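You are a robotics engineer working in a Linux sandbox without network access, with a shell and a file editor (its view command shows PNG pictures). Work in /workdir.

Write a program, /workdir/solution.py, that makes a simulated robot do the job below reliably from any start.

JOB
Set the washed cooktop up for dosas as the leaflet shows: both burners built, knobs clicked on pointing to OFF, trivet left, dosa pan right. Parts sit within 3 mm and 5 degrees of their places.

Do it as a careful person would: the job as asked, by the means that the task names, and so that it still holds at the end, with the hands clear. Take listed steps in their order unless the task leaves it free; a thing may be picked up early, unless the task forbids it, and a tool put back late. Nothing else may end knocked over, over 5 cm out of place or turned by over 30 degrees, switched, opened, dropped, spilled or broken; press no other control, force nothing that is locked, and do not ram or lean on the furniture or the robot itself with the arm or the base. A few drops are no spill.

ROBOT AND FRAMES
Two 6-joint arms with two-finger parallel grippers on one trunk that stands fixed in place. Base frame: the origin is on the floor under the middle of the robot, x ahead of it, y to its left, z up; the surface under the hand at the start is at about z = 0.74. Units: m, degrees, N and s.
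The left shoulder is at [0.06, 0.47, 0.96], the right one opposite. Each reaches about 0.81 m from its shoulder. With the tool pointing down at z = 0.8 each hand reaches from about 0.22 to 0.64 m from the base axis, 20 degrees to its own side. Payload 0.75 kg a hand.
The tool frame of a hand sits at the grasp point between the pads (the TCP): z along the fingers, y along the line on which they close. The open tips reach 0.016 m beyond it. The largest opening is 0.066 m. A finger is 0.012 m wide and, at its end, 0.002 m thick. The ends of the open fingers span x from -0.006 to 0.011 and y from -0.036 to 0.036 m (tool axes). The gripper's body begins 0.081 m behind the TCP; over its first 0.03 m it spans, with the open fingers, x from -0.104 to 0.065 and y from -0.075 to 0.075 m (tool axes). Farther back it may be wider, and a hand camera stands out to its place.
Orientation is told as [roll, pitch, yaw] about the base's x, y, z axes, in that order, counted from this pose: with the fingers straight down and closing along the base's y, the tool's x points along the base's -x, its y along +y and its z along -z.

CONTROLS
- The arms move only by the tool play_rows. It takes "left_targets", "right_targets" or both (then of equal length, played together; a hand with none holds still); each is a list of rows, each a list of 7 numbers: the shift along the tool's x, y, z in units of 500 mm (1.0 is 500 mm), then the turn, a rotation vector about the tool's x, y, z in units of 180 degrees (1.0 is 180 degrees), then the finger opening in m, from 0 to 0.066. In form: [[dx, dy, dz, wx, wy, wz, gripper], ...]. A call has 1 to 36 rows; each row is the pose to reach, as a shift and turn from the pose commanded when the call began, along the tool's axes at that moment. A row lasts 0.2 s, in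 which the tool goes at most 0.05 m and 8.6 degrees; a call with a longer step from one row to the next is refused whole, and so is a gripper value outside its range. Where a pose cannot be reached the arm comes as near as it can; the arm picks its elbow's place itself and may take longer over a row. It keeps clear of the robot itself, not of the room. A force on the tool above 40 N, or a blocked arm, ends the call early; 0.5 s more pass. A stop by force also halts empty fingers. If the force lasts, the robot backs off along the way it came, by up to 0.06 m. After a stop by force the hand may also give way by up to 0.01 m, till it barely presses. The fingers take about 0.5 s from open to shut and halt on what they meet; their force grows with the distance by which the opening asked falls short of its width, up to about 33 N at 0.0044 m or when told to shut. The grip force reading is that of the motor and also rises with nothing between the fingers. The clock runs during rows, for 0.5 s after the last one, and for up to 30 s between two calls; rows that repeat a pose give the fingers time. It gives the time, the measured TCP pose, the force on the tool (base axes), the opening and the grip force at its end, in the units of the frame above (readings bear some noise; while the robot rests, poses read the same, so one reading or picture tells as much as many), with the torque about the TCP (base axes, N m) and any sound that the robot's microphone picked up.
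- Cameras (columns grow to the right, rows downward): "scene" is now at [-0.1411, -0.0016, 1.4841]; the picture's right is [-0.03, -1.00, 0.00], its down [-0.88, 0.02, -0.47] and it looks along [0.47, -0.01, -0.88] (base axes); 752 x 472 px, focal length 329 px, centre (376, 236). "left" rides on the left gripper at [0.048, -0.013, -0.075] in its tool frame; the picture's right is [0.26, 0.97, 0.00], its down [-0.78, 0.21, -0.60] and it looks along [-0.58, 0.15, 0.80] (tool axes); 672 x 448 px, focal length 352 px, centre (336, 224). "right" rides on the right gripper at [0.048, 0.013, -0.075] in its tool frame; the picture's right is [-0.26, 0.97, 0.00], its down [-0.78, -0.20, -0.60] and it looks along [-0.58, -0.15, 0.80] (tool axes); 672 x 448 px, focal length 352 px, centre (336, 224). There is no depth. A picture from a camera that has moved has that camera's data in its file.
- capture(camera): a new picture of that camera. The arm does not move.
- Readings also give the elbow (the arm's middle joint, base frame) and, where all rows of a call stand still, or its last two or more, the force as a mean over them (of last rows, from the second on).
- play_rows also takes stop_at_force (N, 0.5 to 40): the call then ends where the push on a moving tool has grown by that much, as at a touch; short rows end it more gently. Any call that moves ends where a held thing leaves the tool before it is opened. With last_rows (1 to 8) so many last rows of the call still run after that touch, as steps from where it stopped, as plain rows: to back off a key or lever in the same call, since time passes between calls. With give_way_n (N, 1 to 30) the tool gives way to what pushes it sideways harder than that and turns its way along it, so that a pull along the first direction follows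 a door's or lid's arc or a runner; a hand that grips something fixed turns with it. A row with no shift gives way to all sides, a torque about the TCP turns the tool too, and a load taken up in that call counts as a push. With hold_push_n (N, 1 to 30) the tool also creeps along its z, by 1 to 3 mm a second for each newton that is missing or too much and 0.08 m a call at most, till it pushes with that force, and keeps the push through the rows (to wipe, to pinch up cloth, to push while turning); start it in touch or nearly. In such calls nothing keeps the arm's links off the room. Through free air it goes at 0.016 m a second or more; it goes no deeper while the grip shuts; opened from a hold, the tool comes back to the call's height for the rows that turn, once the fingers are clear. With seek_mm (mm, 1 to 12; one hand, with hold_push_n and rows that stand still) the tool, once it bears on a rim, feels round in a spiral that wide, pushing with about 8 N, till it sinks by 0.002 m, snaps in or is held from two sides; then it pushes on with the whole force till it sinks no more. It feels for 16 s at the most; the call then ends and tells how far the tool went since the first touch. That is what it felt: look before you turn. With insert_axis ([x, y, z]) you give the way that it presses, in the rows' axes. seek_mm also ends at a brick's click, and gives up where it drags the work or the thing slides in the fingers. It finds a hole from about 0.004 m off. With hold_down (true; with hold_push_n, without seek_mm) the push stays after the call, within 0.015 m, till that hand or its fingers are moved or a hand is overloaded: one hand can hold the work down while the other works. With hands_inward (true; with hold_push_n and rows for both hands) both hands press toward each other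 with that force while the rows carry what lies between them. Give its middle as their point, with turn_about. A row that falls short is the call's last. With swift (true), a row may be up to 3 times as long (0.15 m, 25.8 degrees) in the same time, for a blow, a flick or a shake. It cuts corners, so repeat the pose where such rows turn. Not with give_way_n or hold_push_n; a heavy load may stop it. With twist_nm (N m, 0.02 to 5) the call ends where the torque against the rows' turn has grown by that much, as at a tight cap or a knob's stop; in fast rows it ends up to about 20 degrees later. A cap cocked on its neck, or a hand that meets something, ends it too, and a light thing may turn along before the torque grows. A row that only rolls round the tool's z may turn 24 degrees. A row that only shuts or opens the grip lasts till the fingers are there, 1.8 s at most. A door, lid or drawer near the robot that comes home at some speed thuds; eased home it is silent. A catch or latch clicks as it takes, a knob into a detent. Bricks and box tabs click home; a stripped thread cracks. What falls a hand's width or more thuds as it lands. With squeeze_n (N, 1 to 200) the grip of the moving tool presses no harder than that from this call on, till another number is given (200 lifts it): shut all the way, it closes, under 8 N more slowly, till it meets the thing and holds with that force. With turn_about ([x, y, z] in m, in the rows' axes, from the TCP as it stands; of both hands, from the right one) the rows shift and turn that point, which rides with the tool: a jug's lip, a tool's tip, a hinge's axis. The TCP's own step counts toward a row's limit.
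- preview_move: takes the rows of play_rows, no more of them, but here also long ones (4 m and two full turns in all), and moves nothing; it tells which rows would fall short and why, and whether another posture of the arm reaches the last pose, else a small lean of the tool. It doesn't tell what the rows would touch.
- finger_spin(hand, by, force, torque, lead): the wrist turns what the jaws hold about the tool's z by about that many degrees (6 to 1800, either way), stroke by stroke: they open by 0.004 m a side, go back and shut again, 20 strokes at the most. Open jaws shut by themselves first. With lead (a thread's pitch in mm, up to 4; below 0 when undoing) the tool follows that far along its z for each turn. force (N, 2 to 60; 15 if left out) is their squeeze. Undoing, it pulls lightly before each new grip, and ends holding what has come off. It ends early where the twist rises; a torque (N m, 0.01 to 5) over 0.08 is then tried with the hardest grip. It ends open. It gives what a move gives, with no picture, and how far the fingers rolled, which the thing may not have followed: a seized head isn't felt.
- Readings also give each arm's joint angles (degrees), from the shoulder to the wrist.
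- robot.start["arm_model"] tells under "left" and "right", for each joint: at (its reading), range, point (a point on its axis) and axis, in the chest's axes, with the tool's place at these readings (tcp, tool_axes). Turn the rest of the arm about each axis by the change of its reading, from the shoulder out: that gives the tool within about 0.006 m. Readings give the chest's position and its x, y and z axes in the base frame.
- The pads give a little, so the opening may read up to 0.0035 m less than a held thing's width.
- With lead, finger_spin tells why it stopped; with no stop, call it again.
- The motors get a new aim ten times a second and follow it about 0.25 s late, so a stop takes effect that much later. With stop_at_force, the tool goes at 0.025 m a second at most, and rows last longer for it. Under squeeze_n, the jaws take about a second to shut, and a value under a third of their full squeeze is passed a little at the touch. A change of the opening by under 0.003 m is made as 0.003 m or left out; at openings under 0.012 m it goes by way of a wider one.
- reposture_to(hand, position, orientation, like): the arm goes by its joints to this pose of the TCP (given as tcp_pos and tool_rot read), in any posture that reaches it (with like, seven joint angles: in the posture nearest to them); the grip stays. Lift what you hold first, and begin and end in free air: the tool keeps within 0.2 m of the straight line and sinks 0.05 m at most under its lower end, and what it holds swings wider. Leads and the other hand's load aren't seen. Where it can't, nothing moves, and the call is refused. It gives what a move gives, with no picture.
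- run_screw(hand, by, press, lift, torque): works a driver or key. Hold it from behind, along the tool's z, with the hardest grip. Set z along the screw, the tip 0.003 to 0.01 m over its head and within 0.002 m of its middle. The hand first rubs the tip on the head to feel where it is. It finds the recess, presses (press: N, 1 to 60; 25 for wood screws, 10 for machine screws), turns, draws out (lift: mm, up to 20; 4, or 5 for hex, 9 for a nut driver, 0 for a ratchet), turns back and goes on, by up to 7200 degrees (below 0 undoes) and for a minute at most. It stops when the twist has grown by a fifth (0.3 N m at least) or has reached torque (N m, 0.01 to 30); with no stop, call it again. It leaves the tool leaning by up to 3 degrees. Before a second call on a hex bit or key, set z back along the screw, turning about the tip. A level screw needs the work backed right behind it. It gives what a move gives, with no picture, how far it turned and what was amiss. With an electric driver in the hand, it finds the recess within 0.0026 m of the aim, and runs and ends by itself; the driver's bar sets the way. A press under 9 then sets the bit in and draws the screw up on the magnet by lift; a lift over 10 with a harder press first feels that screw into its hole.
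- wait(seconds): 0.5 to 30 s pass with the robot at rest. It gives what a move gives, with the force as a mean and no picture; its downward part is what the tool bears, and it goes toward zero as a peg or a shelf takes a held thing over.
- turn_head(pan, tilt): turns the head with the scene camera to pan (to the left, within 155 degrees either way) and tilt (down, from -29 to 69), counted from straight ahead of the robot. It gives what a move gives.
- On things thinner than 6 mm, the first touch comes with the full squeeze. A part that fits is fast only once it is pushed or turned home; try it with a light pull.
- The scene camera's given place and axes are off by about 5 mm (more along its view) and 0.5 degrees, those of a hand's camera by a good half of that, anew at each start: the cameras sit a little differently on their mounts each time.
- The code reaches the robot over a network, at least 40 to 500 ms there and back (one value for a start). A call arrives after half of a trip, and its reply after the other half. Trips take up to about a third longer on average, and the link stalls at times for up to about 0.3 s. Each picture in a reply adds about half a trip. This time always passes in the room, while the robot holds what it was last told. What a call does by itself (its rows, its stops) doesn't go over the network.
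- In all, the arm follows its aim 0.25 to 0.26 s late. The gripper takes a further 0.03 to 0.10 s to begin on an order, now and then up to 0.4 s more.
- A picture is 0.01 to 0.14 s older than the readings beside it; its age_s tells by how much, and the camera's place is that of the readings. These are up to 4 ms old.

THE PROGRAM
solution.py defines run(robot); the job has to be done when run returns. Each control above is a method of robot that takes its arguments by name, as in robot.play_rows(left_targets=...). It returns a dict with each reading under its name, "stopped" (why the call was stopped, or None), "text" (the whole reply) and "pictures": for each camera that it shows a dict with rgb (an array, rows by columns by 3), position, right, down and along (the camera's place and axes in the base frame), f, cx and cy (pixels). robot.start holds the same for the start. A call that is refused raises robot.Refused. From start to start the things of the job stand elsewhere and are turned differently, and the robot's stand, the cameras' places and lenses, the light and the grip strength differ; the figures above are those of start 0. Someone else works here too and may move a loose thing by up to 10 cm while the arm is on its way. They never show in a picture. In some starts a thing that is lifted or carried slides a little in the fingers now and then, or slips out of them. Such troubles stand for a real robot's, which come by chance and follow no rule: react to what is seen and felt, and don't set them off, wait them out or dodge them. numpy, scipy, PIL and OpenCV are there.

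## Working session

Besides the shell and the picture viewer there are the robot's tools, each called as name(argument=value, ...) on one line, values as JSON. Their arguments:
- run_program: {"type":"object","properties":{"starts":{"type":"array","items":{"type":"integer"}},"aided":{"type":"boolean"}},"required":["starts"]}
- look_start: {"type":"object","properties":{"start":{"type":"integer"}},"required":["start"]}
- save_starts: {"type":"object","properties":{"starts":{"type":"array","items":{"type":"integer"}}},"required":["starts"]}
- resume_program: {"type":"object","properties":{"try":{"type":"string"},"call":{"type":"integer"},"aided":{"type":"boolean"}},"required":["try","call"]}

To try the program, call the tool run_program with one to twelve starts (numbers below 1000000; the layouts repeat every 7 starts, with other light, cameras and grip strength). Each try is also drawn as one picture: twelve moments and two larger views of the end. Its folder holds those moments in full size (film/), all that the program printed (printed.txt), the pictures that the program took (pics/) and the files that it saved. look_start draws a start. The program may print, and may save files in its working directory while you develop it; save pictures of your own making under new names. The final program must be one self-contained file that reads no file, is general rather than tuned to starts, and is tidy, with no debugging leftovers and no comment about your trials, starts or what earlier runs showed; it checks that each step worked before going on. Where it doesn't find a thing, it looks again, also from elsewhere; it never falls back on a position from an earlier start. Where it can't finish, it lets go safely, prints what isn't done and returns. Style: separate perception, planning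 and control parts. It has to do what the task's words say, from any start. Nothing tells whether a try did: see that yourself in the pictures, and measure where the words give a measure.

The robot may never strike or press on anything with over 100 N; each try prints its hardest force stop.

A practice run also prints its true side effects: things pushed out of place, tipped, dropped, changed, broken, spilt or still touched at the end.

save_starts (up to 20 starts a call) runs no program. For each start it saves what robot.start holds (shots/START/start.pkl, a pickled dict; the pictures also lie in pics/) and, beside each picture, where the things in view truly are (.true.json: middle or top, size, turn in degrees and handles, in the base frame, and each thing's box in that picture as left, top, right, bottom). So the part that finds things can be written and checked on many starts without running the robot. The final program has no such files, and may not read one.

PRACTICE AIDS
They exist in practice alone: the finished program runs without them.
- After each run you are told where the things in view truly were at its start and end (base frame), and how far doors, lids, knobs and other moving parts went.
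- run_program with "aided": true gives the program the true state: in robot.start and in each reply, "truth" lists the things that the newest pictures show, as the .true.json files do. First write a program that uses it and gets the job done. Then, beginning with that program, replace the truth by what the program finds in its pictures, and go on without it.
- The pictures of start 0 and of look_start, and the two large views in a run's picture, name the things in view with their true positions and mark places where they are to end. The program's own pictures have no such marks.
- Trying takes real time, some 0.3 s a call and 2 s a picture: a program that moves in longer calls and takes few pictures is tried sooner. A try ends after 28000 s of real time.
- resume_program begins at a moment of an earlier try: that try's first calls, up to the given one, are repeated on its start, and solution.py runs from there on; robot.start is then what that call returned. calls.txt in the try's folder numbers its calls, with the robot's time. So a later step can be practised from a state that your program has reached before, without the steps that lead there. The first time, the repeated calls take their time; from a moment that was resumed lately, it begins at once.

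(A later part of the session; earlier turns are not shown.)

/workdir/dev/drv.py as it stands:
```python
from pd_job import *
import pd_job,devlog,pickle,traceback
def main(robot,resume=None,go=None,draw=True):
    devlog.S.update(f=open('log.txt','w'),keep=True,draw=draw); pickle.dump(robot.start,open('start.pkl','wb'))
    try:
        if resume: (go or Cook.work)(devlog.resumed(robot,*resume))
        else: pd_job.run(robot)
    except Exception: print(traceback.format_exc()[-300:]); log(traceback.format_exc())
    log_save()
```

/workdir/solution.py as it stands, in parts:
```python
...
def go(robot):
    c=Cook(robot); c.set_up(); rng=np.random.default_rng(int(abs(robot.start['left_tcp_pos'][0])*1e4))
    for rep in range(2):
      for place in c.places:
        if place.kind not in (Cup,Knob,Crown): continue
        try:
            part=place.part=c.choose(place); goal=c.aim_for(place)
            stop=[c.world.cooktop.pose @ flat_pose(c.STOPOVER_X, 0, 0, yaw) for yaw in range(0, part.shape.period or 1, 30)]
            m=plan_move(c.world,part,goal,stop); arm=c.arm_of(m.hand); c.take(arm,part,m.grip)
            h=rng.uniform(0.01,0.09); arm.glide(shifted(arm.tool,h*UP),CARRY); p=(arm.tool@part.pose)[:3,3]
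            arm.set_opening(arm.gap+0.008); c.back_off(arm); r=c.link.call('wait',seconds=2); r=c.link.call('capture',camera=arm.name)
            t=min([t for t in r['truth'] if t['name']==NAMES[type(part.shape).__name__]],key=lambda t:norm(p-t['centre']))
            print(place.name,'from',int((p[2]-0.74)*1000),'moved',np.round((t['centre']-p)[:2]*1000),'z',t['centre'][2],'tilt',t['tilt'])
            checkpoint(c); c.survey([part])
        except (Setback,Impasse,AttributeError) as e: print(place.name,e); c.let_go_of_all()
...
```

run_program(starts=[1,2,3], aided=true)

```text
start 1: the program ran to its end; ended at 129 s after 45 calls; force stops 0; side effects: none; picture: runs/067_start1/film.png
truly, at the start (base frame, m): burner cup middle [0.344, 0.085, 0.776], turned -83.0 degrees; washed drip tray middle [0.289, 0.223, 0.747], turned -90.0 degrees; brass burner crown middle [0.353, -0.101, 0.748], turned -107.0 degrees; washed pan support middle [0.608, 0.325, 0.755], turned -50.0 degrees; burner cup middle [0.347, -0.003, 0.776], turned -85.0 degrees; washed drip tray middle [0.308, -0.495, 0.747], turned -98.0 degrees; brass burner crown middle [0.241, -0.068, 0.748], turned -107.0 degrees; washed pan support middle [0.329, 0.466, 0.755], turned -42.0 degrees; washed trivet middle [0.339, -0.311, 0.745], turned -91.0 degrees; washed dosa pan middle [0.62, -0.458, 0.753], turned -3.0 degrees; cooktop knob middle [0.235, 0.076, 0.756], turned -50.0 degrees; cooktop knob middle [0.351, -0.191, 0.756], turned -138.0 degrees
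truly, at the end (base frame, m): burner cup middle [0.29, 0.095, 0.765], turned -92.0 degrees; washed drip tray middle [0.289, 0.223, 0.747], turned -90.0 degrees; brass burner crown middle [0.353, -0.101, 0.748], turned -107.0 degrees; washed pan support middle [0.608, 0.325, 0.755], turned -50.0 degrees; burner cup middle [0.347, -0.003, 0.776], turned -85.0 degrees; washed drip tray middle [0.308, -0.495, 0.747], turned -98.0 degrees; brass burner crown middle [0.241, -0.068, 0.748], turned -107.0 degrees; washed pan support middle [0.329, 0.466, 0.755], turned -42.0 degrees; washed trivet middle [0.339, -0.311, 0.745], turned -91.0 degrees; washed dosa pan middle [0.62, -0.458, 0.753], turned -3.0 degrees; cooktop knob middle [0.217, 0.07, 0.756], turned -76.0 degrees; cooktop knob middle [0.351, -0.191, 0.756], turned -138.0 degrees
    else: pd_job.run(robot)
          ~~~~~~~~~~^^^^^^^
  File "solution.py", line 14, in go
    t=min([t for t in r['truth'] if t['name']==NAMES[type(part.shape).__name__]],key=lambda t:norm(p-t['centre']))
                                               ^^^^^
NameError: name 'NAMES' is not defined

start 2: the program ran to its end; ended at 127 s after 46 calls; force stops 0; side effects: none; picture: runs/067_start2/film.png
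truly, at the start (base frame, m): burner cup middle [0.385, 0.119, 0.776], turned -100.0 degrees; washed drip tray middle [0.328, 0.26, 0.747], turned -88.0 degrees; brass burner crown middle [0.384, -0.092, 0.748], turned -91.0 degrees; washed pan support middle [0.646, 0.378, 0.755], turned -80.0 degrees; burner cup middle [0.39, 0.034, 0.776], turned -87.0 degrees; washed drip tray middle [0.327, -0.429, 0.747], turned -85.0 degrees; brass burner crown middle [0.261, -0.017, 0.748], turned -84.0 degrees; washed pan support middle [0.396, 0.511, 0.755], turned -36.0 degrees; washed trivet middle [0.314, -0.242, 0.745], turned -110.0 degrees; washed dosa pan middle [0.645, -0.43, 0.753], turned -12.0 degrees; cooktop knob middle [0.3, 0.107, 0.756], turned -21.0 degrees; cooktop knob middle [0.289, -0.121, 0.756], turned -160.0 degrees
truly, at the end (base frame, m): burner cup middle [0.388, 0.161, 0.765], turned -180.0 degrees; washed drip tray middle [0.313, 0.271, 0.747], turned -78.0 degrees; brass burner crown middle [0.384, -0.092, 0.748], turned -91.0 degrees; washed pan support middle [0.646, 0.378, 0.755], turned -80.0 degrees; burner cup middle [0.39, 0.034, 0.776], turned -87.0 degrees; washed drip tray middle [0.327, -0.429, 0.747], turned -85.0 degrees; brass burner crown middle [0.261, -0.017, 0.748], turned -84.0 degrees; washed pan support middle [0.396, 0.511, 0.755], turned -36.0 degrees; washed trivet middle [0.314, -0.242, 0.745], turned -110.0 degrees; washed dosa pan middle [0.645, -0.43, 0.753], turned -12.0 degrees; cooktop knob middle [0.3, 0.107, 0.756], turned -21.0 degrees; cooktop knob middle [0.289, -0.121, 0.756], turned -160.0 degrees
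    else: pd_job.run(robot)
          ~~~~~~~~~~^^^^^^^
  File "solution.py", line 14, in go
    t=min([t for t in r['truth'] if t['name']==NAMES[type(part.shape).__name__]],key=lambda t:norm(p-t['centre']))
                                               ^^^^^
NameError: name 'NAMES' is not defined

start 3: the program ran to its end; ended at 153 s after 48 calls; force stops 0; side effects: none; picture: runs/067_start3/film.png
truly, at the start (base frame, m): burner cup middle [0.321, 0.06, 0.776], turned -89.0 degrees; washed drip tray middle [0.28, 0.222, 0.747], turned -91.0 degrees; brass burner crown middle [0.354, -0.118, 0.748], turned -124.0 degrees; washed pan support middle [0.704, 0.391, 0.755], turned -58.0 degrees; burner cup middle [0.351, -0.016, 0.777], turned -91.0 degrees; washed drip tray middle [0.287, -0.525, 0.747], turned -97.0 degrees; brass burner crown middle [0.229, -0.074, 0.748], turned -80.0 degrees; washed pan support middle [0.37, 0.474, 0.755], turned -35.0 degrees; washed trivet middle [0.28, -0.293, 0.745], turned -90.0 degrees; washed dosa pan middle [0.615, -0.484, 0.753], turned -17.0 degrees; cooktop knob middle [0.237, 0.041, 0.756], turned -27.0 degrees; cooktop knob middle [0.232, -0.176, 0.756], turned -172.0 degrees
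truly, at the end (base frame, m): burner cup middle [0.319, 0.06, 0.776], turned -90.0 degrees; washed drip tray middle [0.28, 0.222, 0.747], turned -91.0 degrees; brass burner crown middle [0.354, -0.118, 0.748], turned -124.0 degrees; washed pan support middle [0.704, 0.391, 0.755], turned -58.0 degrees; burner cup middle [0.351, -0.016, 0.777], turned -91.0 degrees; washed drip tray middle [0.287, -0.525, 0.747], turned -97.0 degrees; brass burner crown middle [0.229, -0.074, 0.748], turned -80.0 degrees; washed pan support middle [0.37, 0.474, 0.755], turned -35.0 degrees; washed trivet middle [0.28, -0.293, 0.745], turned -90.0 degrees; washed dosa pan middle [0.615, -0.484, 0.753], turned -17.0 degrees; cooktop knob middle [0.237, 0.041, 0.756], turned -27.0 degrees; cooktop knob middle [0.232, -0.176, 0.756], turned -172.0 degrees
    else: pd_job.run(robot)
          ~~~~~~~~~~^^^^^^^
  File "solution.py", line 14, in go
    t=min([t for t in r['truth'] if t['name']==NAMES[type(part.shape).__name__]],key=lambda t:norm(p-t['centre']))
                                               ^^^^^
NameError: name 'NAMES' is not defined
```

```bash
cd /workdir; sed -i 's/NAMES\[/devlog.NAMES[/; s/for rep in range(2):/for kinds in ((Knob,Crown),(Knob,Crown),(Knob,Cup)):/; s/if place.kind not in (Cup,Knob,Crown)/if place.kind not in kinds/; s/for place in c.places:/for place in c.places[::-1]:/' solution.py; cp solution.py tmp/t_drop.py
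```

```text
(no output)
```

run_program(starts=[4,5,6], aided=true)

```text
start 4: the program ran to its end; ended at 1200 s after 398 calls; force stops 0; side effects: none; picture: runs/068_start4/film.png
truly, at the start (base frame, m): burner cup middle [0.372, 0.129, 0.776], turned -101.0 degrees; washed drip tray middle [0.322, 0.268, 0.747], turned -90.0 degrees; brass burner crown middle [0.375, -0.067, 0.748], turned -125.0 degrees; washed pan support middle [0.702, 0.396, 0.755], turned -62.0 degrees; burner cup middle [0.375, 0.034, 0.776], turned -85.0 degrees; washed drip tray middle [0.336, -0.459, 0.747], turned -90.0 degrees; brass burner crown middle [0.288, -0.023, 0.748], turned -95.0 degrees; washed pan support middle [0.4, 0.527, 0.755], turned -42.0 degrees; washed trivet middle [0.293, -0.246, 0.745], turned -95.0 degrees; washed dosa pan middle [0.648, -0.463, 0.753], turned 7.0 degrees; cooktop knob middle [0.291, 0.063, 0.756], turned -36.0 degrees; cooktop knob middle [0.272, -0.107, 0.756], turned -175.0 degrees
truly, at the end (base frame, m): burner cup middle [0.345, 0.2, 0.772], turned -131.0 degrees; washed drip tray middle [0.322, 0.268, 0.747], turned -91.0 degrees; brass burner crown middle [0.365, -0.065, 0.748], turned -129.0 degrees; washed pan support middle [0.702, 0.396, 0.755], turned -62.0 degrees; burner cup middle [0.345, 0.002, 0.764], turned -26.0 degrees; washed drip tray middle [0.336, -0.459, 0.747], turned -90.0 degrees; brass burner crown middle [0.287, -0.024, 0.748], turned -96.0 degrees; washed pan support middle [0.4, 0.527, 0.755], turned -42.0 degrees; washed trivet middle [0.293, -0.246, 0.745], turned -95.0 degrees; washed dosa pan middle [0.648, -0.463, 0.753], turned 7.0 degrees; cooktop knob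 middle [0.278, 0.073, 0.756], turned -37.0 degrees; cooktop knob middle [0.229, -0.141, 0.756], turned -150.0 degrees
right knob from 97 moved [-3.  1.] z 0.756 tilt 0
left knob from 127 moved [3. 4.] z 0.756 tilt 0
right burner crown from 81 moved [-0.  1.] z 0.748 tilt 0
left burner crown from 68 moved [3. 0.] z 0.748 tilt 0
right knob from 73 moved [0. 1.] z 0.756 tilt 0
left knob from 120 moved [-1.  2.] z 0.756 tilt 0
right burner crown from 113 moved [-8. -0.] z 0.748 tilt 0
left burner crown from 72 moved [1. 0.] z 0.748 tilt 0
right knob from 120 moved [-19. -35.] z 0.756 tilt 0
left knob from 128 moved [ 2. -1.] z 0.756 tilt 0
right burner cup from 49 moved [-25. -29.] z 0.764 tilt 73
left burner cup from 93 moved [-23.  66.] z 0.772 tilt 81

start 5: the program ran to its end; ended at 659 s after 235 calls; force stops 0; side effects: none; picture: runs/068_start5/film.png
truly, at the start (base frame, m): burner cup middle [0.348, 0.085, 0.776], turned -108.0 degrees; washed drip tray middle [0.288, 0.23, 0.747], turned -90.0 degrees; brass burner crown middle [0.341, -0.128, 0.748], turned -126.0 degrees; washed pan support middle [0.613, 0.321, 0.755], turned -93.0 degrees; burner cup middle [0.327, -0.003, 0.776], turned -108.0 degrees; washed drip tray middle [0.299, -0.509, 0.747], turned -105.0 degrees; brass burner crown middle [0.226, -0.068, 0.748], turned -88.0 degrees; washed pan support middle [0.345, 0.455, 0.755], turned -40.0 degrees; washed trivet middle [0.281, -0.291, 0.745], turned -87.0 degrees; washed dosa pan middle [0.624, -0.47, 0.753], turned -6.0 degrees; cooktop knob middle [0.219, 0.051, 0.756], turned -21.0 degrees; cooktop knob middle [0.247, -0.145, 0.756], turned 176.0 degrees
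truly, at the end (base frame, m): burner cup middle [0.347, 0.131, 0.765], turned -29.0 degrees; washed drip tray middle [0.271, 0.252, 0.747], turned -82.0 degrees; brass burner crown middle [0.324, -0.084, 0.748], turned -127.0 degrees; washed pan support middle [0.613, 0.321, 0.755], turned -93.0 degrees; burner cup middle [0.327, -0.005, 0.776], turned -108.0 degrees; washed drip tray middle [0.299, -0.509, 0.747], turned -105.0 degrees; brass burner crown middle [0.227, -0.066, 0.748], turned -87.0 degrees; washed pan support middle [0.345, 0.455, 0.755], turned -40.0 degrees; washed trivet middle [0.281, -0.291, 0.745], turned -87.0 degrees; washed dosa pan middle [0.624, -0.47, 0.753], turned -6.0 degrees; cooktop knob middle [0.22, 0.052, 0.756], turned -20.0 degrees; cooktop knob middle [0.248, -0.14, 0.756], turned 177.0 degrees
right knob from 115 moved [-1. -1.] z 0.756 tilt 0
left knob from 112 moved [-1.  1.] z 0.756 tilt 0
right burner crown the burner crown is not where it was
left burner crown from 110 moved [ 0. -0.] z 0.748 tilt 0
right knob from 112 moved [-1.  1.] z 0.756 tilt 0
left knob the knob is turned another way
right burner crown from 86 moved [-6. -8.] z 0.748 tilt 0
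left burner crown from 99 moved [-0.  2.] z 0.748 tilt 0
right knob from 117 moved [-0.  2.] z 0.756 tilt 0
left knob the knob is not where it was
right burner cup from 108 moved [0. 1.] z 0.776 tilt 0
left burner cup from 77 moved [ 8. 49.] z 0.765 tilt 73

start 6: the program ran to its end; ended at 1174 s after 404 calls; force stops 0; side effects: none; picture: runs/068_start6/film.png
truly, at the start (base frame, m): burner cup middle [0.317, 0.074, 0.776], turned -100.0 degrees; washed drip tray middle [0.285, 0.223, 0.747], turned -89.0 degrees; brass burner crown middle [0.335, -0.155, 0.748], turned -97.0 degrees; washed pan support middle [0.674, 0.35, 0.755], turned -76.0 degrees; burner cup middle [0.337, -0.024, 0.776], turned -91.0 degrees; washed drip tray middle [0.31, -0.475, 0.747], turned -91.0 degrees; brass burner crown middle [0.25, -0.068, 0.748], turned -85.0 degrees; washed pan support middle [0.378, 0.457, 0.755], turned -51.0 degrees; washed trivet middle [0.244, -0.286, 0.745], turned -89.0 degrees; washed dosa pan middle [0.652, -0.515, 0.753], turned 23.0 degrees; cooktop knob middle [0.232, 0.055, 0.756], turned -71.0 degrees; cooktop knob middle [0.241, -0.171, 0.756], turned -179.0 degrees
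truly, at the end (base frame, m): burner cup middle [0.257, 0.076, 0.764], turned -170.0 degrees; washed drip tray middle [0.288, 0.282, 0.747], turned -92.0 degrees; brass burner crown middle [0.338, -0.161, 0.748], turned -96.0 degrees; washed pan support middle [0.674, 0.35, 0.755], turned -76.0 degrees; burner cup middle [0.337, -0.063, 0.765], turned -175.0 degrees; washed drip tray middle [0.31, -0.475, 0.747], turned -91.0 degrees; brass burner crown middle [0.236, -0.068, 0.748], turned -89.0 degrees; washed pan support middle [0.378, 0.457, 0.755], turned -51.0 degrees; washed trivet middle [0.244, -0.286, 0.745], turned -89.0 degrees; washed dosa pan middle [0.652, -0.515, 0.753], turned 23.0 degrees; cooktop knob middle [0.234, 0.037, 0.756], turned -67.0 degrees; cooktop knob middle [0.242, -0.167, 0.756], turned -179.0 degrees
right knob from 111 moved [ 1. -0.] z 0.756 tilt 0
left knob from 129 moved [-0.  1.] z 0.756 tilt 0
right burner crown from 67 moved [-1. -9.] z 0.748 tilt 0
left burner crown from 74 moved [ 2. -0.] z 0.748 tilt 0
right knob from 56 moved [ 0. -1.] z 0.756 tilt 0
left knob from 56 moved [ 1. -1.] z 0.756 tilt 0
right burner crown from 107 moved [5. 3.] z 0.748 tilt 0
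left burner crown from 85 moved [1. 1.] z 0.748 tilt 0
right knob from 86 moved [ 1. -1.] z 0.756 tilt 0
left knob from 64 moved [0. 0.] z 0.756 tilt 0
right burner cup from 119 moved [  0. -37.] z 0.765 tilt 73
left burner cup from 122 moved [-56.   1.] z 0.764 tilt 73
```

```bash
cd /workdir/dev; sed -n 1,119p p0_geometry.py; grep -n "type(part.shape)\|type(shape)\|type(source" p*.py | wc -l; awk -F'[][ ]' '$2>=55' ../runs/068_start5/log.txt | grep -B4 "MISSING\|turned" | grep -v "short\|settle" | cut -c1-170 | head -5
```

```text
import copy
import math
from contextlib import suppress
from dataclasses import dataclass, replace
from functools import cached_property, reduce
from itertools import groupby, product

import cv2
import numpy as np
from scipy.linalg import block_diag
from scipy.spatial.transform import Rotation
from devlog import log, log_fit, log_call, log_save, log_truth, log_misfit, U6, checkpoint  #dev

# ======================================================================================
# Geometry: poses are 4 x 4 matrices, lengths are in m, named angles in degrees.
# ======================================================================================

MM = 0.001
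DEG = np.pi / 180
UP = np.array([0.0, 0.0, 1.0])
FINGERS_DOWN = np.diag([-1.0, 1.0, -1.0])


def turn(vector):
    return cv2.Rodrigues(np.asarray(vector, float))[0]


def turn_vector(matrix):
    return Rotation.from_matrix(matrix).as_rotvec()


def rot_x(angle):
    cos, sin = math.cos(angle * DEG), math.sin(angle * DEG)
    return np.array([[1, 0, 0], [0, cos, -sin], [0, sin, cos]])


def rot_y(angle):
    cos, sin = math.cos(angle * DEG), math.sin(angle * DEG)
    return np.array([[cos, 0, sin], [0, 1, 0], [-sin, 0, cos]])


def rot_z(angle):
    cos, sin = math.cos(angle * DEG), math.sin(angle * DEG)
    return np.array([[cos, -sin, 0], [sin, cos, 0], [0, 0, 1]])


def pose(position=(0, 0, 0), rotation=None):
    matrix = np.eye(4)
    matrix[:3, 3] = position
    if rotation is not None:
        matrix[:3, :3] = rotation
    return matrix


def flat_pose(x, y, z, yaw=0.0):
    return pose((x, y, z), rot_z(yaw))


def inverse(matrix):
    return pose(-matrix[:3, :3].T @ matrix[:3, 3], matrix[:3, :3].T)


def apply(matrix, points):
    return np.asarray(points) @ matrix[:3, :3].T + matrix[:3, 3]


def shifted(matrix, shift):
    return pose(matrix[:3, 3] + shift, matrix[:3, :3])


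def hinge(point, rotation):
    """The motion that turns things about a point."""
    return pose(point - rotation @ point, rotation)


def nudge(delta):
    """The pose of a small shift delta[:3] and turn delta[3:]."""
    return pose(delta[:3], turn(delta[3:]))


def difference(first, second):
    """The nudge that leads from the first pose to the second, in the first one's axes."""
    step = inverse(first) @ second
    return np.r_[step[:3, 3], turn_vector(step[:3, :3])]


def yaw_of(matrix):
    return np.arctan2(matrix[1, 0] - matrix[0, 1], matrix[0, 0] + matrix[1, 1]) / DEG


def lean_of(matrix):
    return np.arccos(np.clip(matrix[2, 2], -1, 1)) / DEG


def wrap(angle, period=360.0):
    return (angle + period / 2) % period - period / 2


def norm(vector):
    return float(np.linalg.norm(vector))


def unit(vectors):
    return vectors / np.maximum(np.linalg.norm(vectors, axis=-1, keepdims=True), 1e-12)


def spread(shift_mm, turn_deg):
    """Covariance of a nudge from its standard deviations (one or three values each)."""
    return np.diag(np.r_[np.broadcast_to(shift_mm, 3) * MM, np.broadcast_to(turn_deg, 3) * DEG] ** 2)


def adjoint(frame):
    """Turns a nudge of `frame` into the same motion as a nudge of the frame in which `frame` is given."""
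    axes = frame[:3, :3]
    return np.block([[axes, np.cross(frame[:3, 3], axes.T).T], [np.zeros((3, 3)), axes]])


def carry_spread(covariance, frame):
    return adjoint(frame) @ covariance @ adjoint(frame).T
17
[57 165s] INHAND lifted true [-0.08 -0.74  3.58] est [ 0.07 -0.35  3.58]
[57 165s] TRUTH lifted Knob [220.  51. 794.] z [778. 810.] yaw 70 tilt 0 | est-true [ 0.78 -0.13  3.12] dyaw -0.681 lean 1.2
[59 169s]   > heard: thud
[60 173s] MISSING knob [221.02  49.65 741.99]
--
```

```bash
cd /workdir; ls; ls dev; wc -l dev/*.py; ls runs | tail -20
```

```text
dev
final.py
pics
runs
shots
solution.py
start0
tmp
versions
__pycache__
build.py
data.py
devlog.py
drv.py
e1.py
e2.py
e3.py
e4.py
e5.py
e6.py
e7.py
e8.py
ed.py
exp.py
lg
lib.py
lp
lq
ls_
mont.py
p0_geometry.py
p1_edges.py
p2_gripper.py
p3_kinematics.py
p4_shapes.py
p5_world.py
p6_search.py
p7_paths.py
p8_grips.py
p8b_pan.py
p9_arm.py
pa_looks.py
pb_hands.py
pc_pan.py
pd_job.py
replay.py
sh.py
shp.py
solution_dev.py
viz.py
    16 dev/build.py
    31 dev/data.py
    56 dev/devlog.py
     9 dev/drv.py
    31 dev/e1.py
    20 dev/e2.py
    54 dev/e3.py
    11 dev/e4.py
     9 dev/e5.py
     9 dev/e6.py
    15 dev/e7.py
     8 dev/e8.py
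     4 dev/ed.py
    35 dev/exp.py
    96 dev/lib.py
    14 dev/mont.py
   119 dev/p0_geometry.py
   354 dev/p1_edges.py
    59 dev/p2_gripper.py
    63 dev/p3_kinematics.py
   189 dev/p4_shapes.py
   224 dev/p5_world.py
   103 dev/p6_search.py
   195 dev/p7_paths.py
   195 dev/p8_grips.py
   136 dev/p8b_pan.py
   206 dev/p9_arm.py
   160 dev/pa_looks.py
   276 dev/pb_hands.py
   269 dev/pc_pan.py
   201 dev/pd_job.py
    14 dev/replay.py
     4 dev/sh.py
     4 dev/shp.py
     3 dev/solution_dev.py
    38 dev/viz.py
  3230 total
064_start24
064_start25
064_start26
064_start27
065_start28
065_start29
066_start20
066_start21
066_start30
066_start31
066_start32
066_start33
066_start35
066_start36
067_start1
067_start2
067_start3
068_start4
068_start5
068_start6
```

```bash
cd /workdir/dev; cat p0_geometry.py p4_shapes.py p5_world.py
```

```text
import copy
import math
from contextlib import suppress
from dataclasses import dataclass, replace
from functools import cached_property, reduce
from itertools import groupby, product

import cv2
import numpy as np
from scipy.linalg import block_diag
from scipy.spatial.transform import Rotation
from devlog import log, log_fit, log_call, log_save, log_truth, log_misfit, U6, checkpoint  #dev

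# ======================================================================================
# Geometry: poses are 4 x 4 matrices, lengths are in m, named angles in degrees.
# ======================================================================================

MM = 0.001
DEG = np.pi / 180
UP = np.array([0.0, 0.0, 1.0])
FINGERS_DOWN = np.diag([-1.0, 1.0, -1.0])


def turn(vector):
    return cv2.Rodrigues(np.asarray(vector, float))[0]


def turn_vector(matrix):
    return Rotation.from_matrix(matrix).as_rotvec()


def rot_x(angle):
    cos, sin = math.cos(angle * DEG), math.sin(angle * DEG)
    return np.array([[1, 0, 0], [0, cos, -sin], [0, sin, cos]])


def rot_y(angle):
    cos, sin = math.cos(angle * DEG), math.sin(angle * DEG)
    return np.array([[cos, 0, sin], [0, 1, 0], [-sin, 0, cos]])


def rot_z(angle):
    cos, sin = math.cos(angle * DEG), math.sin(angle * DEG)
    return np.array([[cos, -sin, 0], [sin, cos, 0], [0, 0, 1]])


def pose(position=(0, 0, 0), rotation=None):
    matrix = np.eye(4)
    matrix[:3, 3] = position
    if rotation is not None:
        matrix[:3, :3] = rotation
    return matrix


def flat_pose(x, y, z, yaw=0.0):
    return pose((x, y, z), rot_z(yaw))


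def inverse(matrix):
    return pose(-matrix[:3, :3].T @ matrix[:3, 3], matrix[:3, :3].T)


def apply(matrix, points):
    return np.asarray(points) @ matrix[:3, :3].T + matrix[:3, 3]


def shifted(matrix, shift):
    return pose(matrix[:3, 3] + shift, matrix[:3, :3])


def hinge(point, rotation):
    """The motion that turns things about a point."""
    return pose(point - rotation @ point, rotation)


def nudge(delta):
    """The pose of a small shift delta[:3] and turn delta[3:]."""
    return pose(delta[:3], turn(delta[3:]))


def difference(first, second):
    """The nudge that leads from the first pose to the second, in the first one's axes."""
    step = inverse(first) @ second
    return np.r_[step[:3, 3], turn_vector(step[:3, :3])]


def yaw_of(matrix):
    return np.arctan2(matrix[1, 0] - matrix[0, 1], matrix[0, 0] + matrix[1, 1]) / DEG


def lean_of(matrix):
    return np.arccos(np.clip(matrix[2, 2], -1, 1)) / DEG


def wrap(angle, period=360.0):
    return (angle + period / 2) % period - period / 2


def norm(vector):
    return float(np.linalg.norm(vector))


def unit(vectors):
    return vectors / np.maximum(np.linalg.norm(vectors, axis=-1, keepdims=True), 1e-12)


def spread(shift_mm, turn_deg):
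    """Covariance of a nudge from its standard deviations (one or three values each)."""
    return np.diag(np.r_[np.broadcast_to(shift_mm, 3) * MM, np.broadcast_to(turn_deg, 3) * DEG] ** 2)


def adjoint(frame):
    """Turns a nudge of `frame` into the same motion as a nudge of the frame in which `frame` is given."""
    axes = frame[:3, :3]
    return np.block([[axes, np.cross(frame[:3, 3], axes.T).T], [np.zeros((3, 3)), axes]])


def carry_spread(covariance, frame):
    return adjoint(frame) @ covariance @ adjoint(frame).T
from p3_kinematics import *  #dev

# ======================================================================================
# Perception 2: the things of the job. Each has its origin in the middle of its foot.
# `hulls` are convex pieces that cover it; `period` is the turn after which it looks the same.
# ======================================================================================


def rim_points(radius, height, count=16, centre=(0, 0), arc=(0, 360)):
    angle = np.linspace(*arc, count) * DEG
    return np.c_[centre[0] + radius * np.cos(angle), centre[1] + radius * np.sin(angle), np.full(count, height)]


def drum(*rims, count=21):
    """A convex hull round (radius, height) pairs in mm."""
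    return np.vstack([rim_points(radius * MM, height * MM, count) for radius, height in rims])


def hoop(*rims):
    """Convex pieces of a ring whose section has these (radius, height) corners in mm."""
    return [np.vstack([rim_points(radius * MM, height * MM, 3, arc=(angle, angle + 20)) for radius, height in rims])
            for angle in range(0, 360, 20)]


def block(xs, ys, zs):
    return np.array([(x, y, z) for x in xs for y in ys for z in zs], float)


PLATFORM = block((-0.3, 0.185), (-0.62, 0.62), (0.835,))
ARM_BASES = [rim_points(0.11, 1.0, centre=(0.06, 0.47 * side)) for side in (-1, 1)]


class Cooktop:
    """Its origin lies on the top, halfway between the burners; x points to the back."""
    name, period, height, roughness, least_support = "cooktop", 360, 0.0, 0.0, 0.5
    ABOVE_TABLE = 0.0937
    BURNER_Y, DIAL_X, WELL_RADIUS = 0.135, -0.1657, 0.0834
    FRONT, BACK, HALF_WIDTH = -0.2047, 0.1258, 0.2698
    SOCKET_TOP, DIAL_TOP = -0.0428, 0.0019
    LABELS = ((0.037, 0.0), (0.0, 0.0459), (-0.012, -0.0449))
    hulls = [block((FRONT, BACK), (-HALF_WIDTH, HALF_WIDTH), (0,))]
    SURROUNDINGS = (block((0.18, 0.4), (-0.24, 0.24), (0.06,)), block((0.21, 0.4), (-0.24, 0.24), (0.32,)),
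                    block((0.39, 0.6), (-1.2, 1.2), (0.6,)), block((0.073, 0.085), (0.27, 0.292), (-0.037,)))

    def __init__(self):
        lines = [rectangle(self.FRONT, self.BACK, -self.HALF_WIDTH, self.HALF_WIDTH, 0, 0, weight=0.25, step=3 * MM)]
        sockets = []
        for y in (-self.BURNER_Y, self.BURNER_Y):
            lines.append(circle(self.WELL_RADIUS, 0, 1, centre=(0, y), step=2 * MM))
            lines.append(circle(0.0265, self.DIAL_TOP, -1, centre=(self.DIAL_X, y), weight=0.5))
            for label_x, label_y in np.add(self.LABELS, (self.DIAL_X, y)):
                lines.append(rectangle(label_x - 0.0054, label_x + 0.0054, label_y - 0.0139, label_y + 0.0139,
                                       0.0002, 1))
            sockets += [circle(radius, self.SOCKET_TOP, sign, centre=(0, y), weight=0.5)
                        for radius, sign in ((0.024, -1), (0.0184, 1))]
        self.top, self.sockets = Outline.join(lines), Outline.join(sockets)

    def outline(self, eye):
        points = self.sockets.points
        crossing = points + (eye - points) * -points[:, 2:] / (eye[2] - points[:, 2:])
        off_burner = np.hypot(crossing[:, 0], crossing[:, 1] - np.sign(points[:, 1]) * self.BURNER_Y)
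        lines = [self.top, self.sockets[off_burner < self.WELL_RADIUS - 3 * MM]]
        for y in (-self.BURNER_Y, self.BURNER_Y):
            lines += flanks((0.0027, 0.003), (0.0027, 0.011), eye, -1, YELLOW, centre=(self.DIAL_X, y))
        return Outline.join(lines)


class Part:
    """A loose part. A search tries it at `scan_turns`; `least_support` of its outline has to show."""
    period, roughness, scan_turns, least_support = 0, 0.0, (0,), 0.45

    @cached_property
    def height(self):
        return max(hull[:, 2].max() for hull in self.hulls)

    @cached_property
    def skin(self):
        return np.unique(np.vstack(self.hulls).round(5), axis=0)

    @cached_property
    def radius(self):
        return np.hypot(*self.skin[:, :2].T).max()


class Cup(Part):
    name = "burner cup"
    BODY = Lathe([(0, 0), (15, 0), (15, 30.2), (28.7, 45.1), (28.7, 64.7), (10.9, 64.7), (10.9, 69.8), (9.5, 72.2),
                  (0, 72.2)], rims=(1, 3, 4, 5, 6))
    BORE = circle(0.0078, 0.0722, 1)
    hulls = [drum((15, 0), (15, 30)), drum((15, 30), (29, 45), (29, 65)), drum((11, 65), (11, 72.5))]

    def outline(self, eye):
        return Outline.join([self.BODY.outline(eye, 0), self.BORE])


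class Crown(Part):
    name, roughness = "burner crown", 0.6 * MM
    BODY = Lathe([(14, 0), (29, 0), (29, 8.2), (23.3, 15.8), (13.6, 15.8)], rims=range(5))
    hulls = [drum((29, 0), (29, 8.1), (23.2, 15.8))]

    def outline(self, eye):
        edges = self.BODY.outline(eye, -1, YELLOW, inner_weight=0.25)
        outer = edges[edges.channel == YELLOW]
        return Outline.join([edges, Outline.of(outer.points, outer.tangent, outer.out, 0)])


class Knob(Part):
    """Its pointer shows along x."""
    name, period, scan_turns = "knob", 360, range(0, 360, 30)
    SKIRT = Lathe([(0, 0), (21.5, 0), (20, 13.8), (8, 18.8), (0, 18.8)], rims=(1, 2))
    FIN = np.array([(20, -3.1), (20, 3.1), (0, 5.7), (-19.4, 5.2), (-19.4, -5.2), (0, -5.7)]) * MM
    TOP = 0.0323
    POINTER = rectangle(0.0037, 0.019, -0.0016, 0.0016, TOP, -1, weight=1.5, trim=0.3 * MM)
    hulls = [drum((22.4, 0), (21, 15)), np.vstack([np.c_[FIN, np.full(6, 0.015)], np.c_[FIN, np.full(6, TOP)]])]

    def outline(self, eye):
        skirt = self.SKIRT.outline(eye, 1, inner_weight=0)
        crossing = skirt.points + (eye - skirt.points) * (0.022 - skirt.points[:, 2:]) / (eye[2] - skirt.points[:, 2:])
        behind_fin = (np.abs(crossing[:, :2]) < (0.028, 0.011)).all(1)
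        fin = Outline.join(prism(self.FIN, 0.015, self.TOP, eye, 1))
        clear = ~self.SKIRT.pierced(fin.points, fin.points - eye) & (fin.points[:, 2] > 0.017)
        return Outline.join([skirt[~behind_fin & (skirt.weight > 0)], fin[clear], self.POINTER])


class Tray(Part):
    name, roughness, least_support = "drip tray", 0.8 * MM, 0.3
    HOLE, LIP_TOP = 0.048, 0.0015
    RIM, LIP = circle(0.0878, 0.0105, 0, step=1.5 * MM), circle(0.049, 0.0015, 0, step=1.5 * MM)
    hulls = hoop((46.5, 0), (46.5, 4), (89.5, 9), (86, 14))

    def outline(self, eye):
        edges = Outline.join([silhouette(self.RIM, 0.0017, 0.0017, eye, 1),
                              silhouette(self.LIP, 0.0024, 0.0024, eye, -1)])
        return Outline.join([edges, tinted(edges, 0, 0.5)])


class Support(Part):
    name, period = "pan support", 90
    RING = circle(0.096, 0.0026, 1, step=2 * MM)
    PRONG = np.array([(44, 27.5), (66, 22.5), (84, 11.7), (89, 8), (98, 8), (98, 27.5), (96, 30.8), (45.7, 30.8)]) * MM
    PRONG_FRAMES = [pose(rotation=rot_z(angle) @ rot_x(90)) for angle in (0, 90, 180, 270)]
    hulls = hoop((90.4, 0), (90.4, 7), (102, 7), (102, 0)) + [
        apply(frame, [(r * MM, z * MM, side * MM) for r, z in ((44, 27), (44, 30.8), (98, 30.8), (98, 7), (89, 7))
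                      for side in (-1, 1)]) for frame in PRONG_FRAMES]

    def outline(self, eye):
        lines = [silhouette(self.RING, 0.0056, 0.0038, eye, side) for side in (-1, 1)]
        for frame in self.PRONG_FRAMES:
            edges = Outline.join(prism(self.PRONG, -1.1 * MM, 1.1 * MM, apply(inverse(frame), eye), 1)).moved(frame)
            lines.append(edges[edges.points[:, 2] > 0.0125])
        return Outline.join(lines)


class Trivet(Part):
    """Its crossed prongs lie toward +y."""
    name, period, roughness, scan_turns, least_support = "trivet", 360, 1.0 * MM, range(0, 180, 9), 0.3
    OUTSIDE = Outline.join([chain(np.c_[side, (4.3, 4.3)] * MM, 1) for side in (
        ((48.4, -47), (48.4, 47)), ((52, 43), (-52, 43)), ((-48.4, 47), (-48.4, -47)), ((-52, -43), (52, -43)))])
    INSIDE = Outline.join([chain(np.c_[side, (4.3, 4.3)] * MM, 1) for side in (
        ((47, -21), (47, 6)), ((14, 42.4), (-15, 42.4)), ((-48.4, 8), (-48.4, -20)), ((-27, -42.7), (26, -42.7)))])
    PRONGS = Outline.join([chain(np.c_[corners, np.full(len(corners), 7)] * MM, 1, trim=0.3 * MM) for corners in (
        ((-29.8, -31.1), (-19.7, -21.9), (-23.4, -16.2), (-38.2, -24.3)),
        ((38.4, -25.6), (22.4, -15.1), (15.5, -17.9), (28.5, -30.9)),
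        ((-37.5, 10.5), (-34.2, 15.7), (-21, 22.3), (-17.9, 32.5)),
        ((16.9, 32.9), (19.7, 25.2), (18.2, 20.1), (20.8, 15.1), (26.1, 18.8), (34.4, 14), (38.9, 8.2)))])
    hulls = [block(xs, ys, (0, 9)) * MM for side in (-1, 1) for xs, ys in (
        ((39 * side, 57.5 * side), (-52, 0, 52)), ((-57.5, 0, 57.5), (34 * side, 52 * side)),
        ((17 * side, 40 * side), (15, 35)), ((17 * side, 40 * side), (-15, -35)))]

    def outline(self, eye):
        edges = Outline.join([silhouette(self.OUTSIDE, 0.0085, 0.0043, eye, 1),
                              silhouette(self.INSIDE, 0.0085, 0.0043, eye, -1), self.PRONGS])
        return Outline.join([edges, tinted(edges, 1)])


class Pan(Part):
    """Its ears lie along x."""
    name, period = "dosa pan", 180
    HALF_EAR = np.array([(121.3, -32, 19.7), (134.2, -26.5, 20.5), (149.3, -20.8, 21.4), (161.3, -14.9, 22.1),
                         (169.2, -9.9, 22.7), (173.6, -3.8, 23)]) * MM
    EAR = np.vstack([HALF_EAR, HALF_EAR[::-1] * [1, -1, 1]])
    RIM = Outline.join([circle(0.1237, 0.0206, 1, step=2 * MM, arc=(18 + half, 162 + half)) for half in (0, 180)])
    EARS = Outline.join([chain(ear, 1, trim=0) for ear in (EAR, EAR * [-1, -1, 1])])
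    hulls = [drum((100, 0), (125.5, 20.5), (123.5, 24), count=73)] + [
        np.vstack([ear + 3 * MM * UP, ear - 1.5 * MM * UP]) for ear in (EAR, EAR * [-1, 1, 1])]

    def outline(self, eye):
        return Outline.join([silhouette(self.RIM, 0.1 * MM, 0.8 * MM, eye, 1),
                             silhouette(self.EARS, 0.8 * MM, 1.5 * MM, eye, 1)])
from p4_shapes import *  #dev

# ======================================================================================
# Perception 3: one Kalman filter for the poses of the things and the errors of arms and cameras.
# ======================================================================================

FIT_FLOOR = spread(0.15, 0.05)


def leeway(shape, shift_mm, lean_deg, yaw_deg):
    """The spread of a part's pose; a round part's yaw doesn't matter."""
    return spread(shift_mm, (lean_deg, lean_deg, yaw_deg if shape.period else 0.05))


def slack(held, shift_mm, turn_deg):
    """The spread of a held part's pose, from how it may shift and turn about the fingertips, in tool axes."""
    return carry_spread(spread(shift_mm, turn_deg), inverse(held) @ pose((0.004, 0, 0.008))) + FIT_FLOOR


class HeadCamera:
    name, least_merit = "scene", 1.3
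    prior = spread((5, 5, 8), 0.5)

    def __init__(self):
        self.errors = np.zeros(6)

    def viewpoint(self, picture, errors):
        return picture.camera @ nudge(errors)


class Hand:
    """Where a hand and its camera truly are. `errors` holds the joints' zero offsets, the flex of shoulder
    and elbow, fixed nudges of the arm's foot and tool, and a nudge that only holds near the present posture."""
    least_merit = 1.15
    FOOT, TOOL, LOCAL = slice(8, 14), slice(14, 20), slice(20, 26)
    LOCAL_SPREAD = spread(0.45, 0.15)
    prior = block_diag(np.diag([1.5, 1.3, 1.3, 2.5, 2.5, 3.2, 0.25, 0.3]) ** 2,
                       spread((3, 3, 2), 0.1), spread(0.8, 0.25), LOCAL_SPREAD)

    def __init__(self, name, start):
        self.name, self.side = name, SIDES[name]
        self.linkage = Linkage(self.side, np.add(start["chest position"], start["arm_model"][name]["point"][1]))
        self.mount = self.told_mount = nominal_mount(self.side)
        camera = Picture(start["pictures"][name]).camera
        self.reading_offset = (read_tool(start, name) @ self.told_mount - camera)[:3, 3]
        self.errors = np.zeros(len(self.prior))
        self.last_joints = np.zeros(6)

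    def offsets(self, joints, errors):
        return errors[:6] + np.r_[0, errors[6:8], 0, 0, 0] * gravity_sag(joints)

    def tool(self, joints, errors=None):
        errors = self.errors if errors is None else errors
        ideal = self.linkage.tool(joints + self.offsets(joints, errors))
        return nudge(errors[self.FOOT]) @ ideal @ nudge(errors[self.TOOL] + errors[self.LOCAL])

    def joints_for(self, tool):
        """The joint readings at which the hand truly has this pose."""
        foot, tip = nudge(self.errors[self.FOOT]), nudge(self.errors[self.TOOL] + self.errors[self.LOCAL])
        ideal = self.linkage.joints(inverse(foot) @ tool @ inverse(tip))
        return ideal - self.offsets(ideal, self.errors)

    def joints_in(self, picture):
        return self.linkage.joints(shifted(picture.camera, self.reading_offset) @ inverse(self.told_mount))

    def viewpoint(self, picture, errors):
        return self.tool(self.joints_in(picture), errors) @ self.mount

    def find_mount(self, pictures, gap):
        """Fits the camera's seat to the fingers, which stay dark while the background changes."""
        backdrop = pictures[0].with_pixels(np.percentile([picture.rgb for picture in pictures], 80, axis=0))
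        expected = inverse(nominal_mount(self.side))
        covariance = carry_spread(MOUNT_SPREAD, inverse(expected))
        fit = locate(backdrop, Fingers(gap), expected, covariance, count=6)
        for _ in range(2):
            fit = refine(backdrop, Fingers(gap), fit.pose, expected, covariance, reaches=(8, 5, 3, 2, 1.5, 1.5))
        log("mount", self.name, fit.support, difference(inverse(expected), inverse(fit.pose)) / U6)  #dev
        if fit.support > 0.6:
            self.mount = inverse(fit.pose)
        return fit.support > 0.6


def read_tool(readings, name):
    rotation = Rotation.from_euler("xyz", readings[name + "_tool_rot"], degrees=True).as_matrix()
    return pose(readings[name + "_tcp_pos"], rotation @ FINGERS_DOWN)


@dataclass(eq=False)
class Thing:
    """`pose` is in the base frame (None while unknown), but in the tool frame while a hand holds it."""
    shape: object
    pose: np.ndarray = None
    holder: Hand = None
    prior = np.zeros((6, 6))


@dataclass
class View:
    picture: Picture
    camera: object
    gap: float = 0.0

    @property
    def eye(self):
        return self.camera.viewpoint(self.picture, self.camera.errors)


class World:
    def __init__(self, start, shapes):
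        self.head = HeadCamera()
        self.hands = {name: Hand(name, start) for name in SIDES}
        self.cooktop = Thing(Cooktop())
        self.parts = [Thing(shape) for shape in shapes]
        self.cameras = [self.head, *self.hands.values()]
        members = self.cameras + [self.cooktop] + self.parts
        ends = np.cumsum([len(member.prior) for member in members])
        self.span = {member: np.arange(end - len(member.prior), end) for member, end in zip(members, ends)}
        self.covariance = block_diag(*(member.prior for member in members))

    @property
    def table_height(self):
        return self.cooktop.pose[2, 3] - Cooktop.ABOVE_TABLE

    def put(self, thing, where, covariance, holder=None):
        """Starts a thing's estimate afresh. That of a free part is relative to the cooktop."""
        thing.pose, thing.holder = where, holder
        own, cooktop = self.span[thing], self.span[self.cooktop]
        free = holder is None and thing is not self.cooktop
        tie = adjoint(inverse(where) @ self.cooktop.pose) if free else np.zeros((6, 6))
        self.covariance[own, :] = tie @ self.covariance[cooktop, :]
        self.covariance[:, own] = self.covariance[:, cooktop] @ tie.T
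        self.loosen(thing, covariance)

    def loosen(self, thing, covariance):
        self.covariance[np.ix_(self.span[thing], self.span[thing])] += covariance

    def fade_local_error(self, hand, joints):
        kept = np.exp(-np.abs(joints - hand.last_joints).max() / 30)
        hand.last_joints = joints
        hand.errors[hand.LOCAL] *= kept
        local = self.span[hand][hand.LOCAL]
        self.covariance[local, :] *= kept
        self.covariance[:, local] *= kept
        self.covariance[np.ix_(local, local)] += (1 - kept ** 2) * hand.LOCAL_SPREAD

    def view(self, picture, camera, gap=0.0):
        if camera is not self.head:
            self.fade_local_error(camera, camera.joints_in(picture))
            picture.blocked = widened(Fingers(gap).cover(picture, inverse(camera.mount)), 4)
        return View(picture, camera, gap)

    def relative(self, view, thing, errors):
        """The thing's pose in the camera's frame."""
        if thing.holder is not None:
            return inverse(thing.holder.mount) @ thing.pose
        return inverse(view.camera.viewpoint(view.picture, errors)) @ thing.pose

    def predict(self, view, thing):
        """Where the thing should show, how sure that is, and how it depends on the filter's state."""
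        errors = view.camera.errors
        expected = self.relative(view, thing, errors)
        slopes = np.zeros((6, len(self.covariance)))
        slopes[:, self.span[thing]] = np.eye(6)
        if thing.holder is None:
            for index, step in zip(self.span[view.camera], np.eye(len(errors)) * 1e-5):
                slopes[:, index] = difference(expected, self.relative(view, thing, errors + step)) / 1e-5
        return expected, slopes @ self.covariance @ slopes.T + FIT_FLOOR, slopes

    def hidden(self, view, top, counts):
        """The pixels where the robot, or one of the things that count, may cover what ends at the height `top`."""
        mask, from_base = np.zeros_like(view.picture.blocked), inverse(view.eye)
        for other in filter(counts, [self.cooktop] + self.parts):
            if other.pose is None or other.holder not in (None, view.camera):
                continue
            placed = other.pose if other.holder is None else view.eye @ inverse(other.holder.mount) @ other.pose
            for hull in other.shape.hulls:
                points = apply(placed, hull)
                if points[:, 2].max() > top - 0.002 and not (other is self.cooktop and top > placed[2, 3] - 0.02):
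                    paint_hull(mask, view.picture, apply(from_base, points))
        if top < PLATFORM[0, 2] - 0.01:
            paint_hull(mask, view.picture, apply(from_base, PLATFORM))
        return widened(mask, 2) | view.picture.blocked

    def share_in_sight(self, view, thing):
        """How much of the thing's outline the picture should show."""
        expected = self.relative(view, thing, view.camera.errors)
        if expected[2, 3] < 0.02:
            return 0.0
        outline = thing.shape.outline(inverse(expected)[:3, 3])
        return len(Trace(view.picture, outline, expected, self.mask_for(view, thing)).pixels) / max(len(outline), 1)

    def mask_for(self, view, thing):
        expected = self.relative(view, thing, view.camera.errors)
        return self.hidden(view, (view.eye @ expected)[2, 3] + thing.shape.height, lambda other: other is not thing)

    def match(self, view, thing):
        """How well the thing's outline fits the picture, without taking anything in."""
        return locate(view.picture, thing.shape, *self.predict(view, thing)[:2], self.mask_for(view, thing)).merit

    def observe(self, view, thing, strictness=1.0):
        """Looks for the thing where it is expected and, if it shows there, takes in what is seen."""
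        expected, covariance, slopes = self.predict(view, thing)
        mask = self.mask_for(view, thing)
        fit = locate(view.picture, thing.shape, expected, covariance, mask)
        good = fit.support >= strictness * thing.shape.least_support and fit.length >= 12 and fit.surprise < 5.5
        log_fit(self, view, thing, expected, fit, mask, good)  #dev
        if not good:
            return None
        if fit.surprise > 0.5 and norm(difference(expected, fit.pose)[:3]) > 5 * MM:
            self.correct(self.covariance @ slopes.T @ np.linalg.solve(covariance, difference(expected, fit.pose)))
            expected, covariance, slopes = self.predict(view, thing)
            fit = refine(view.picture, thing.shape, fit.pose, expected, covariance, mask, (2, 1.5))
        gain = self.covariance @ slopes.T @ np.linalg.inv(covariance)
        self.correct(gain @ difference(expected, fit.pose))
        self.covariance -= gain @ (covariance - fit.covariance) @ gain.T
        self.covariance = (self.covariance + self.covariance.T) / 2
        return fit

    def correct(self, step):
        for camera in self.cameras:
            camera.errors += step[self.span[camera]]
        for thing in [self.cooktop] + self.parts:
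            if thing.pose is not None:
                thing.pose = thing.pose @ nudge(step[self.span[thing]])
```

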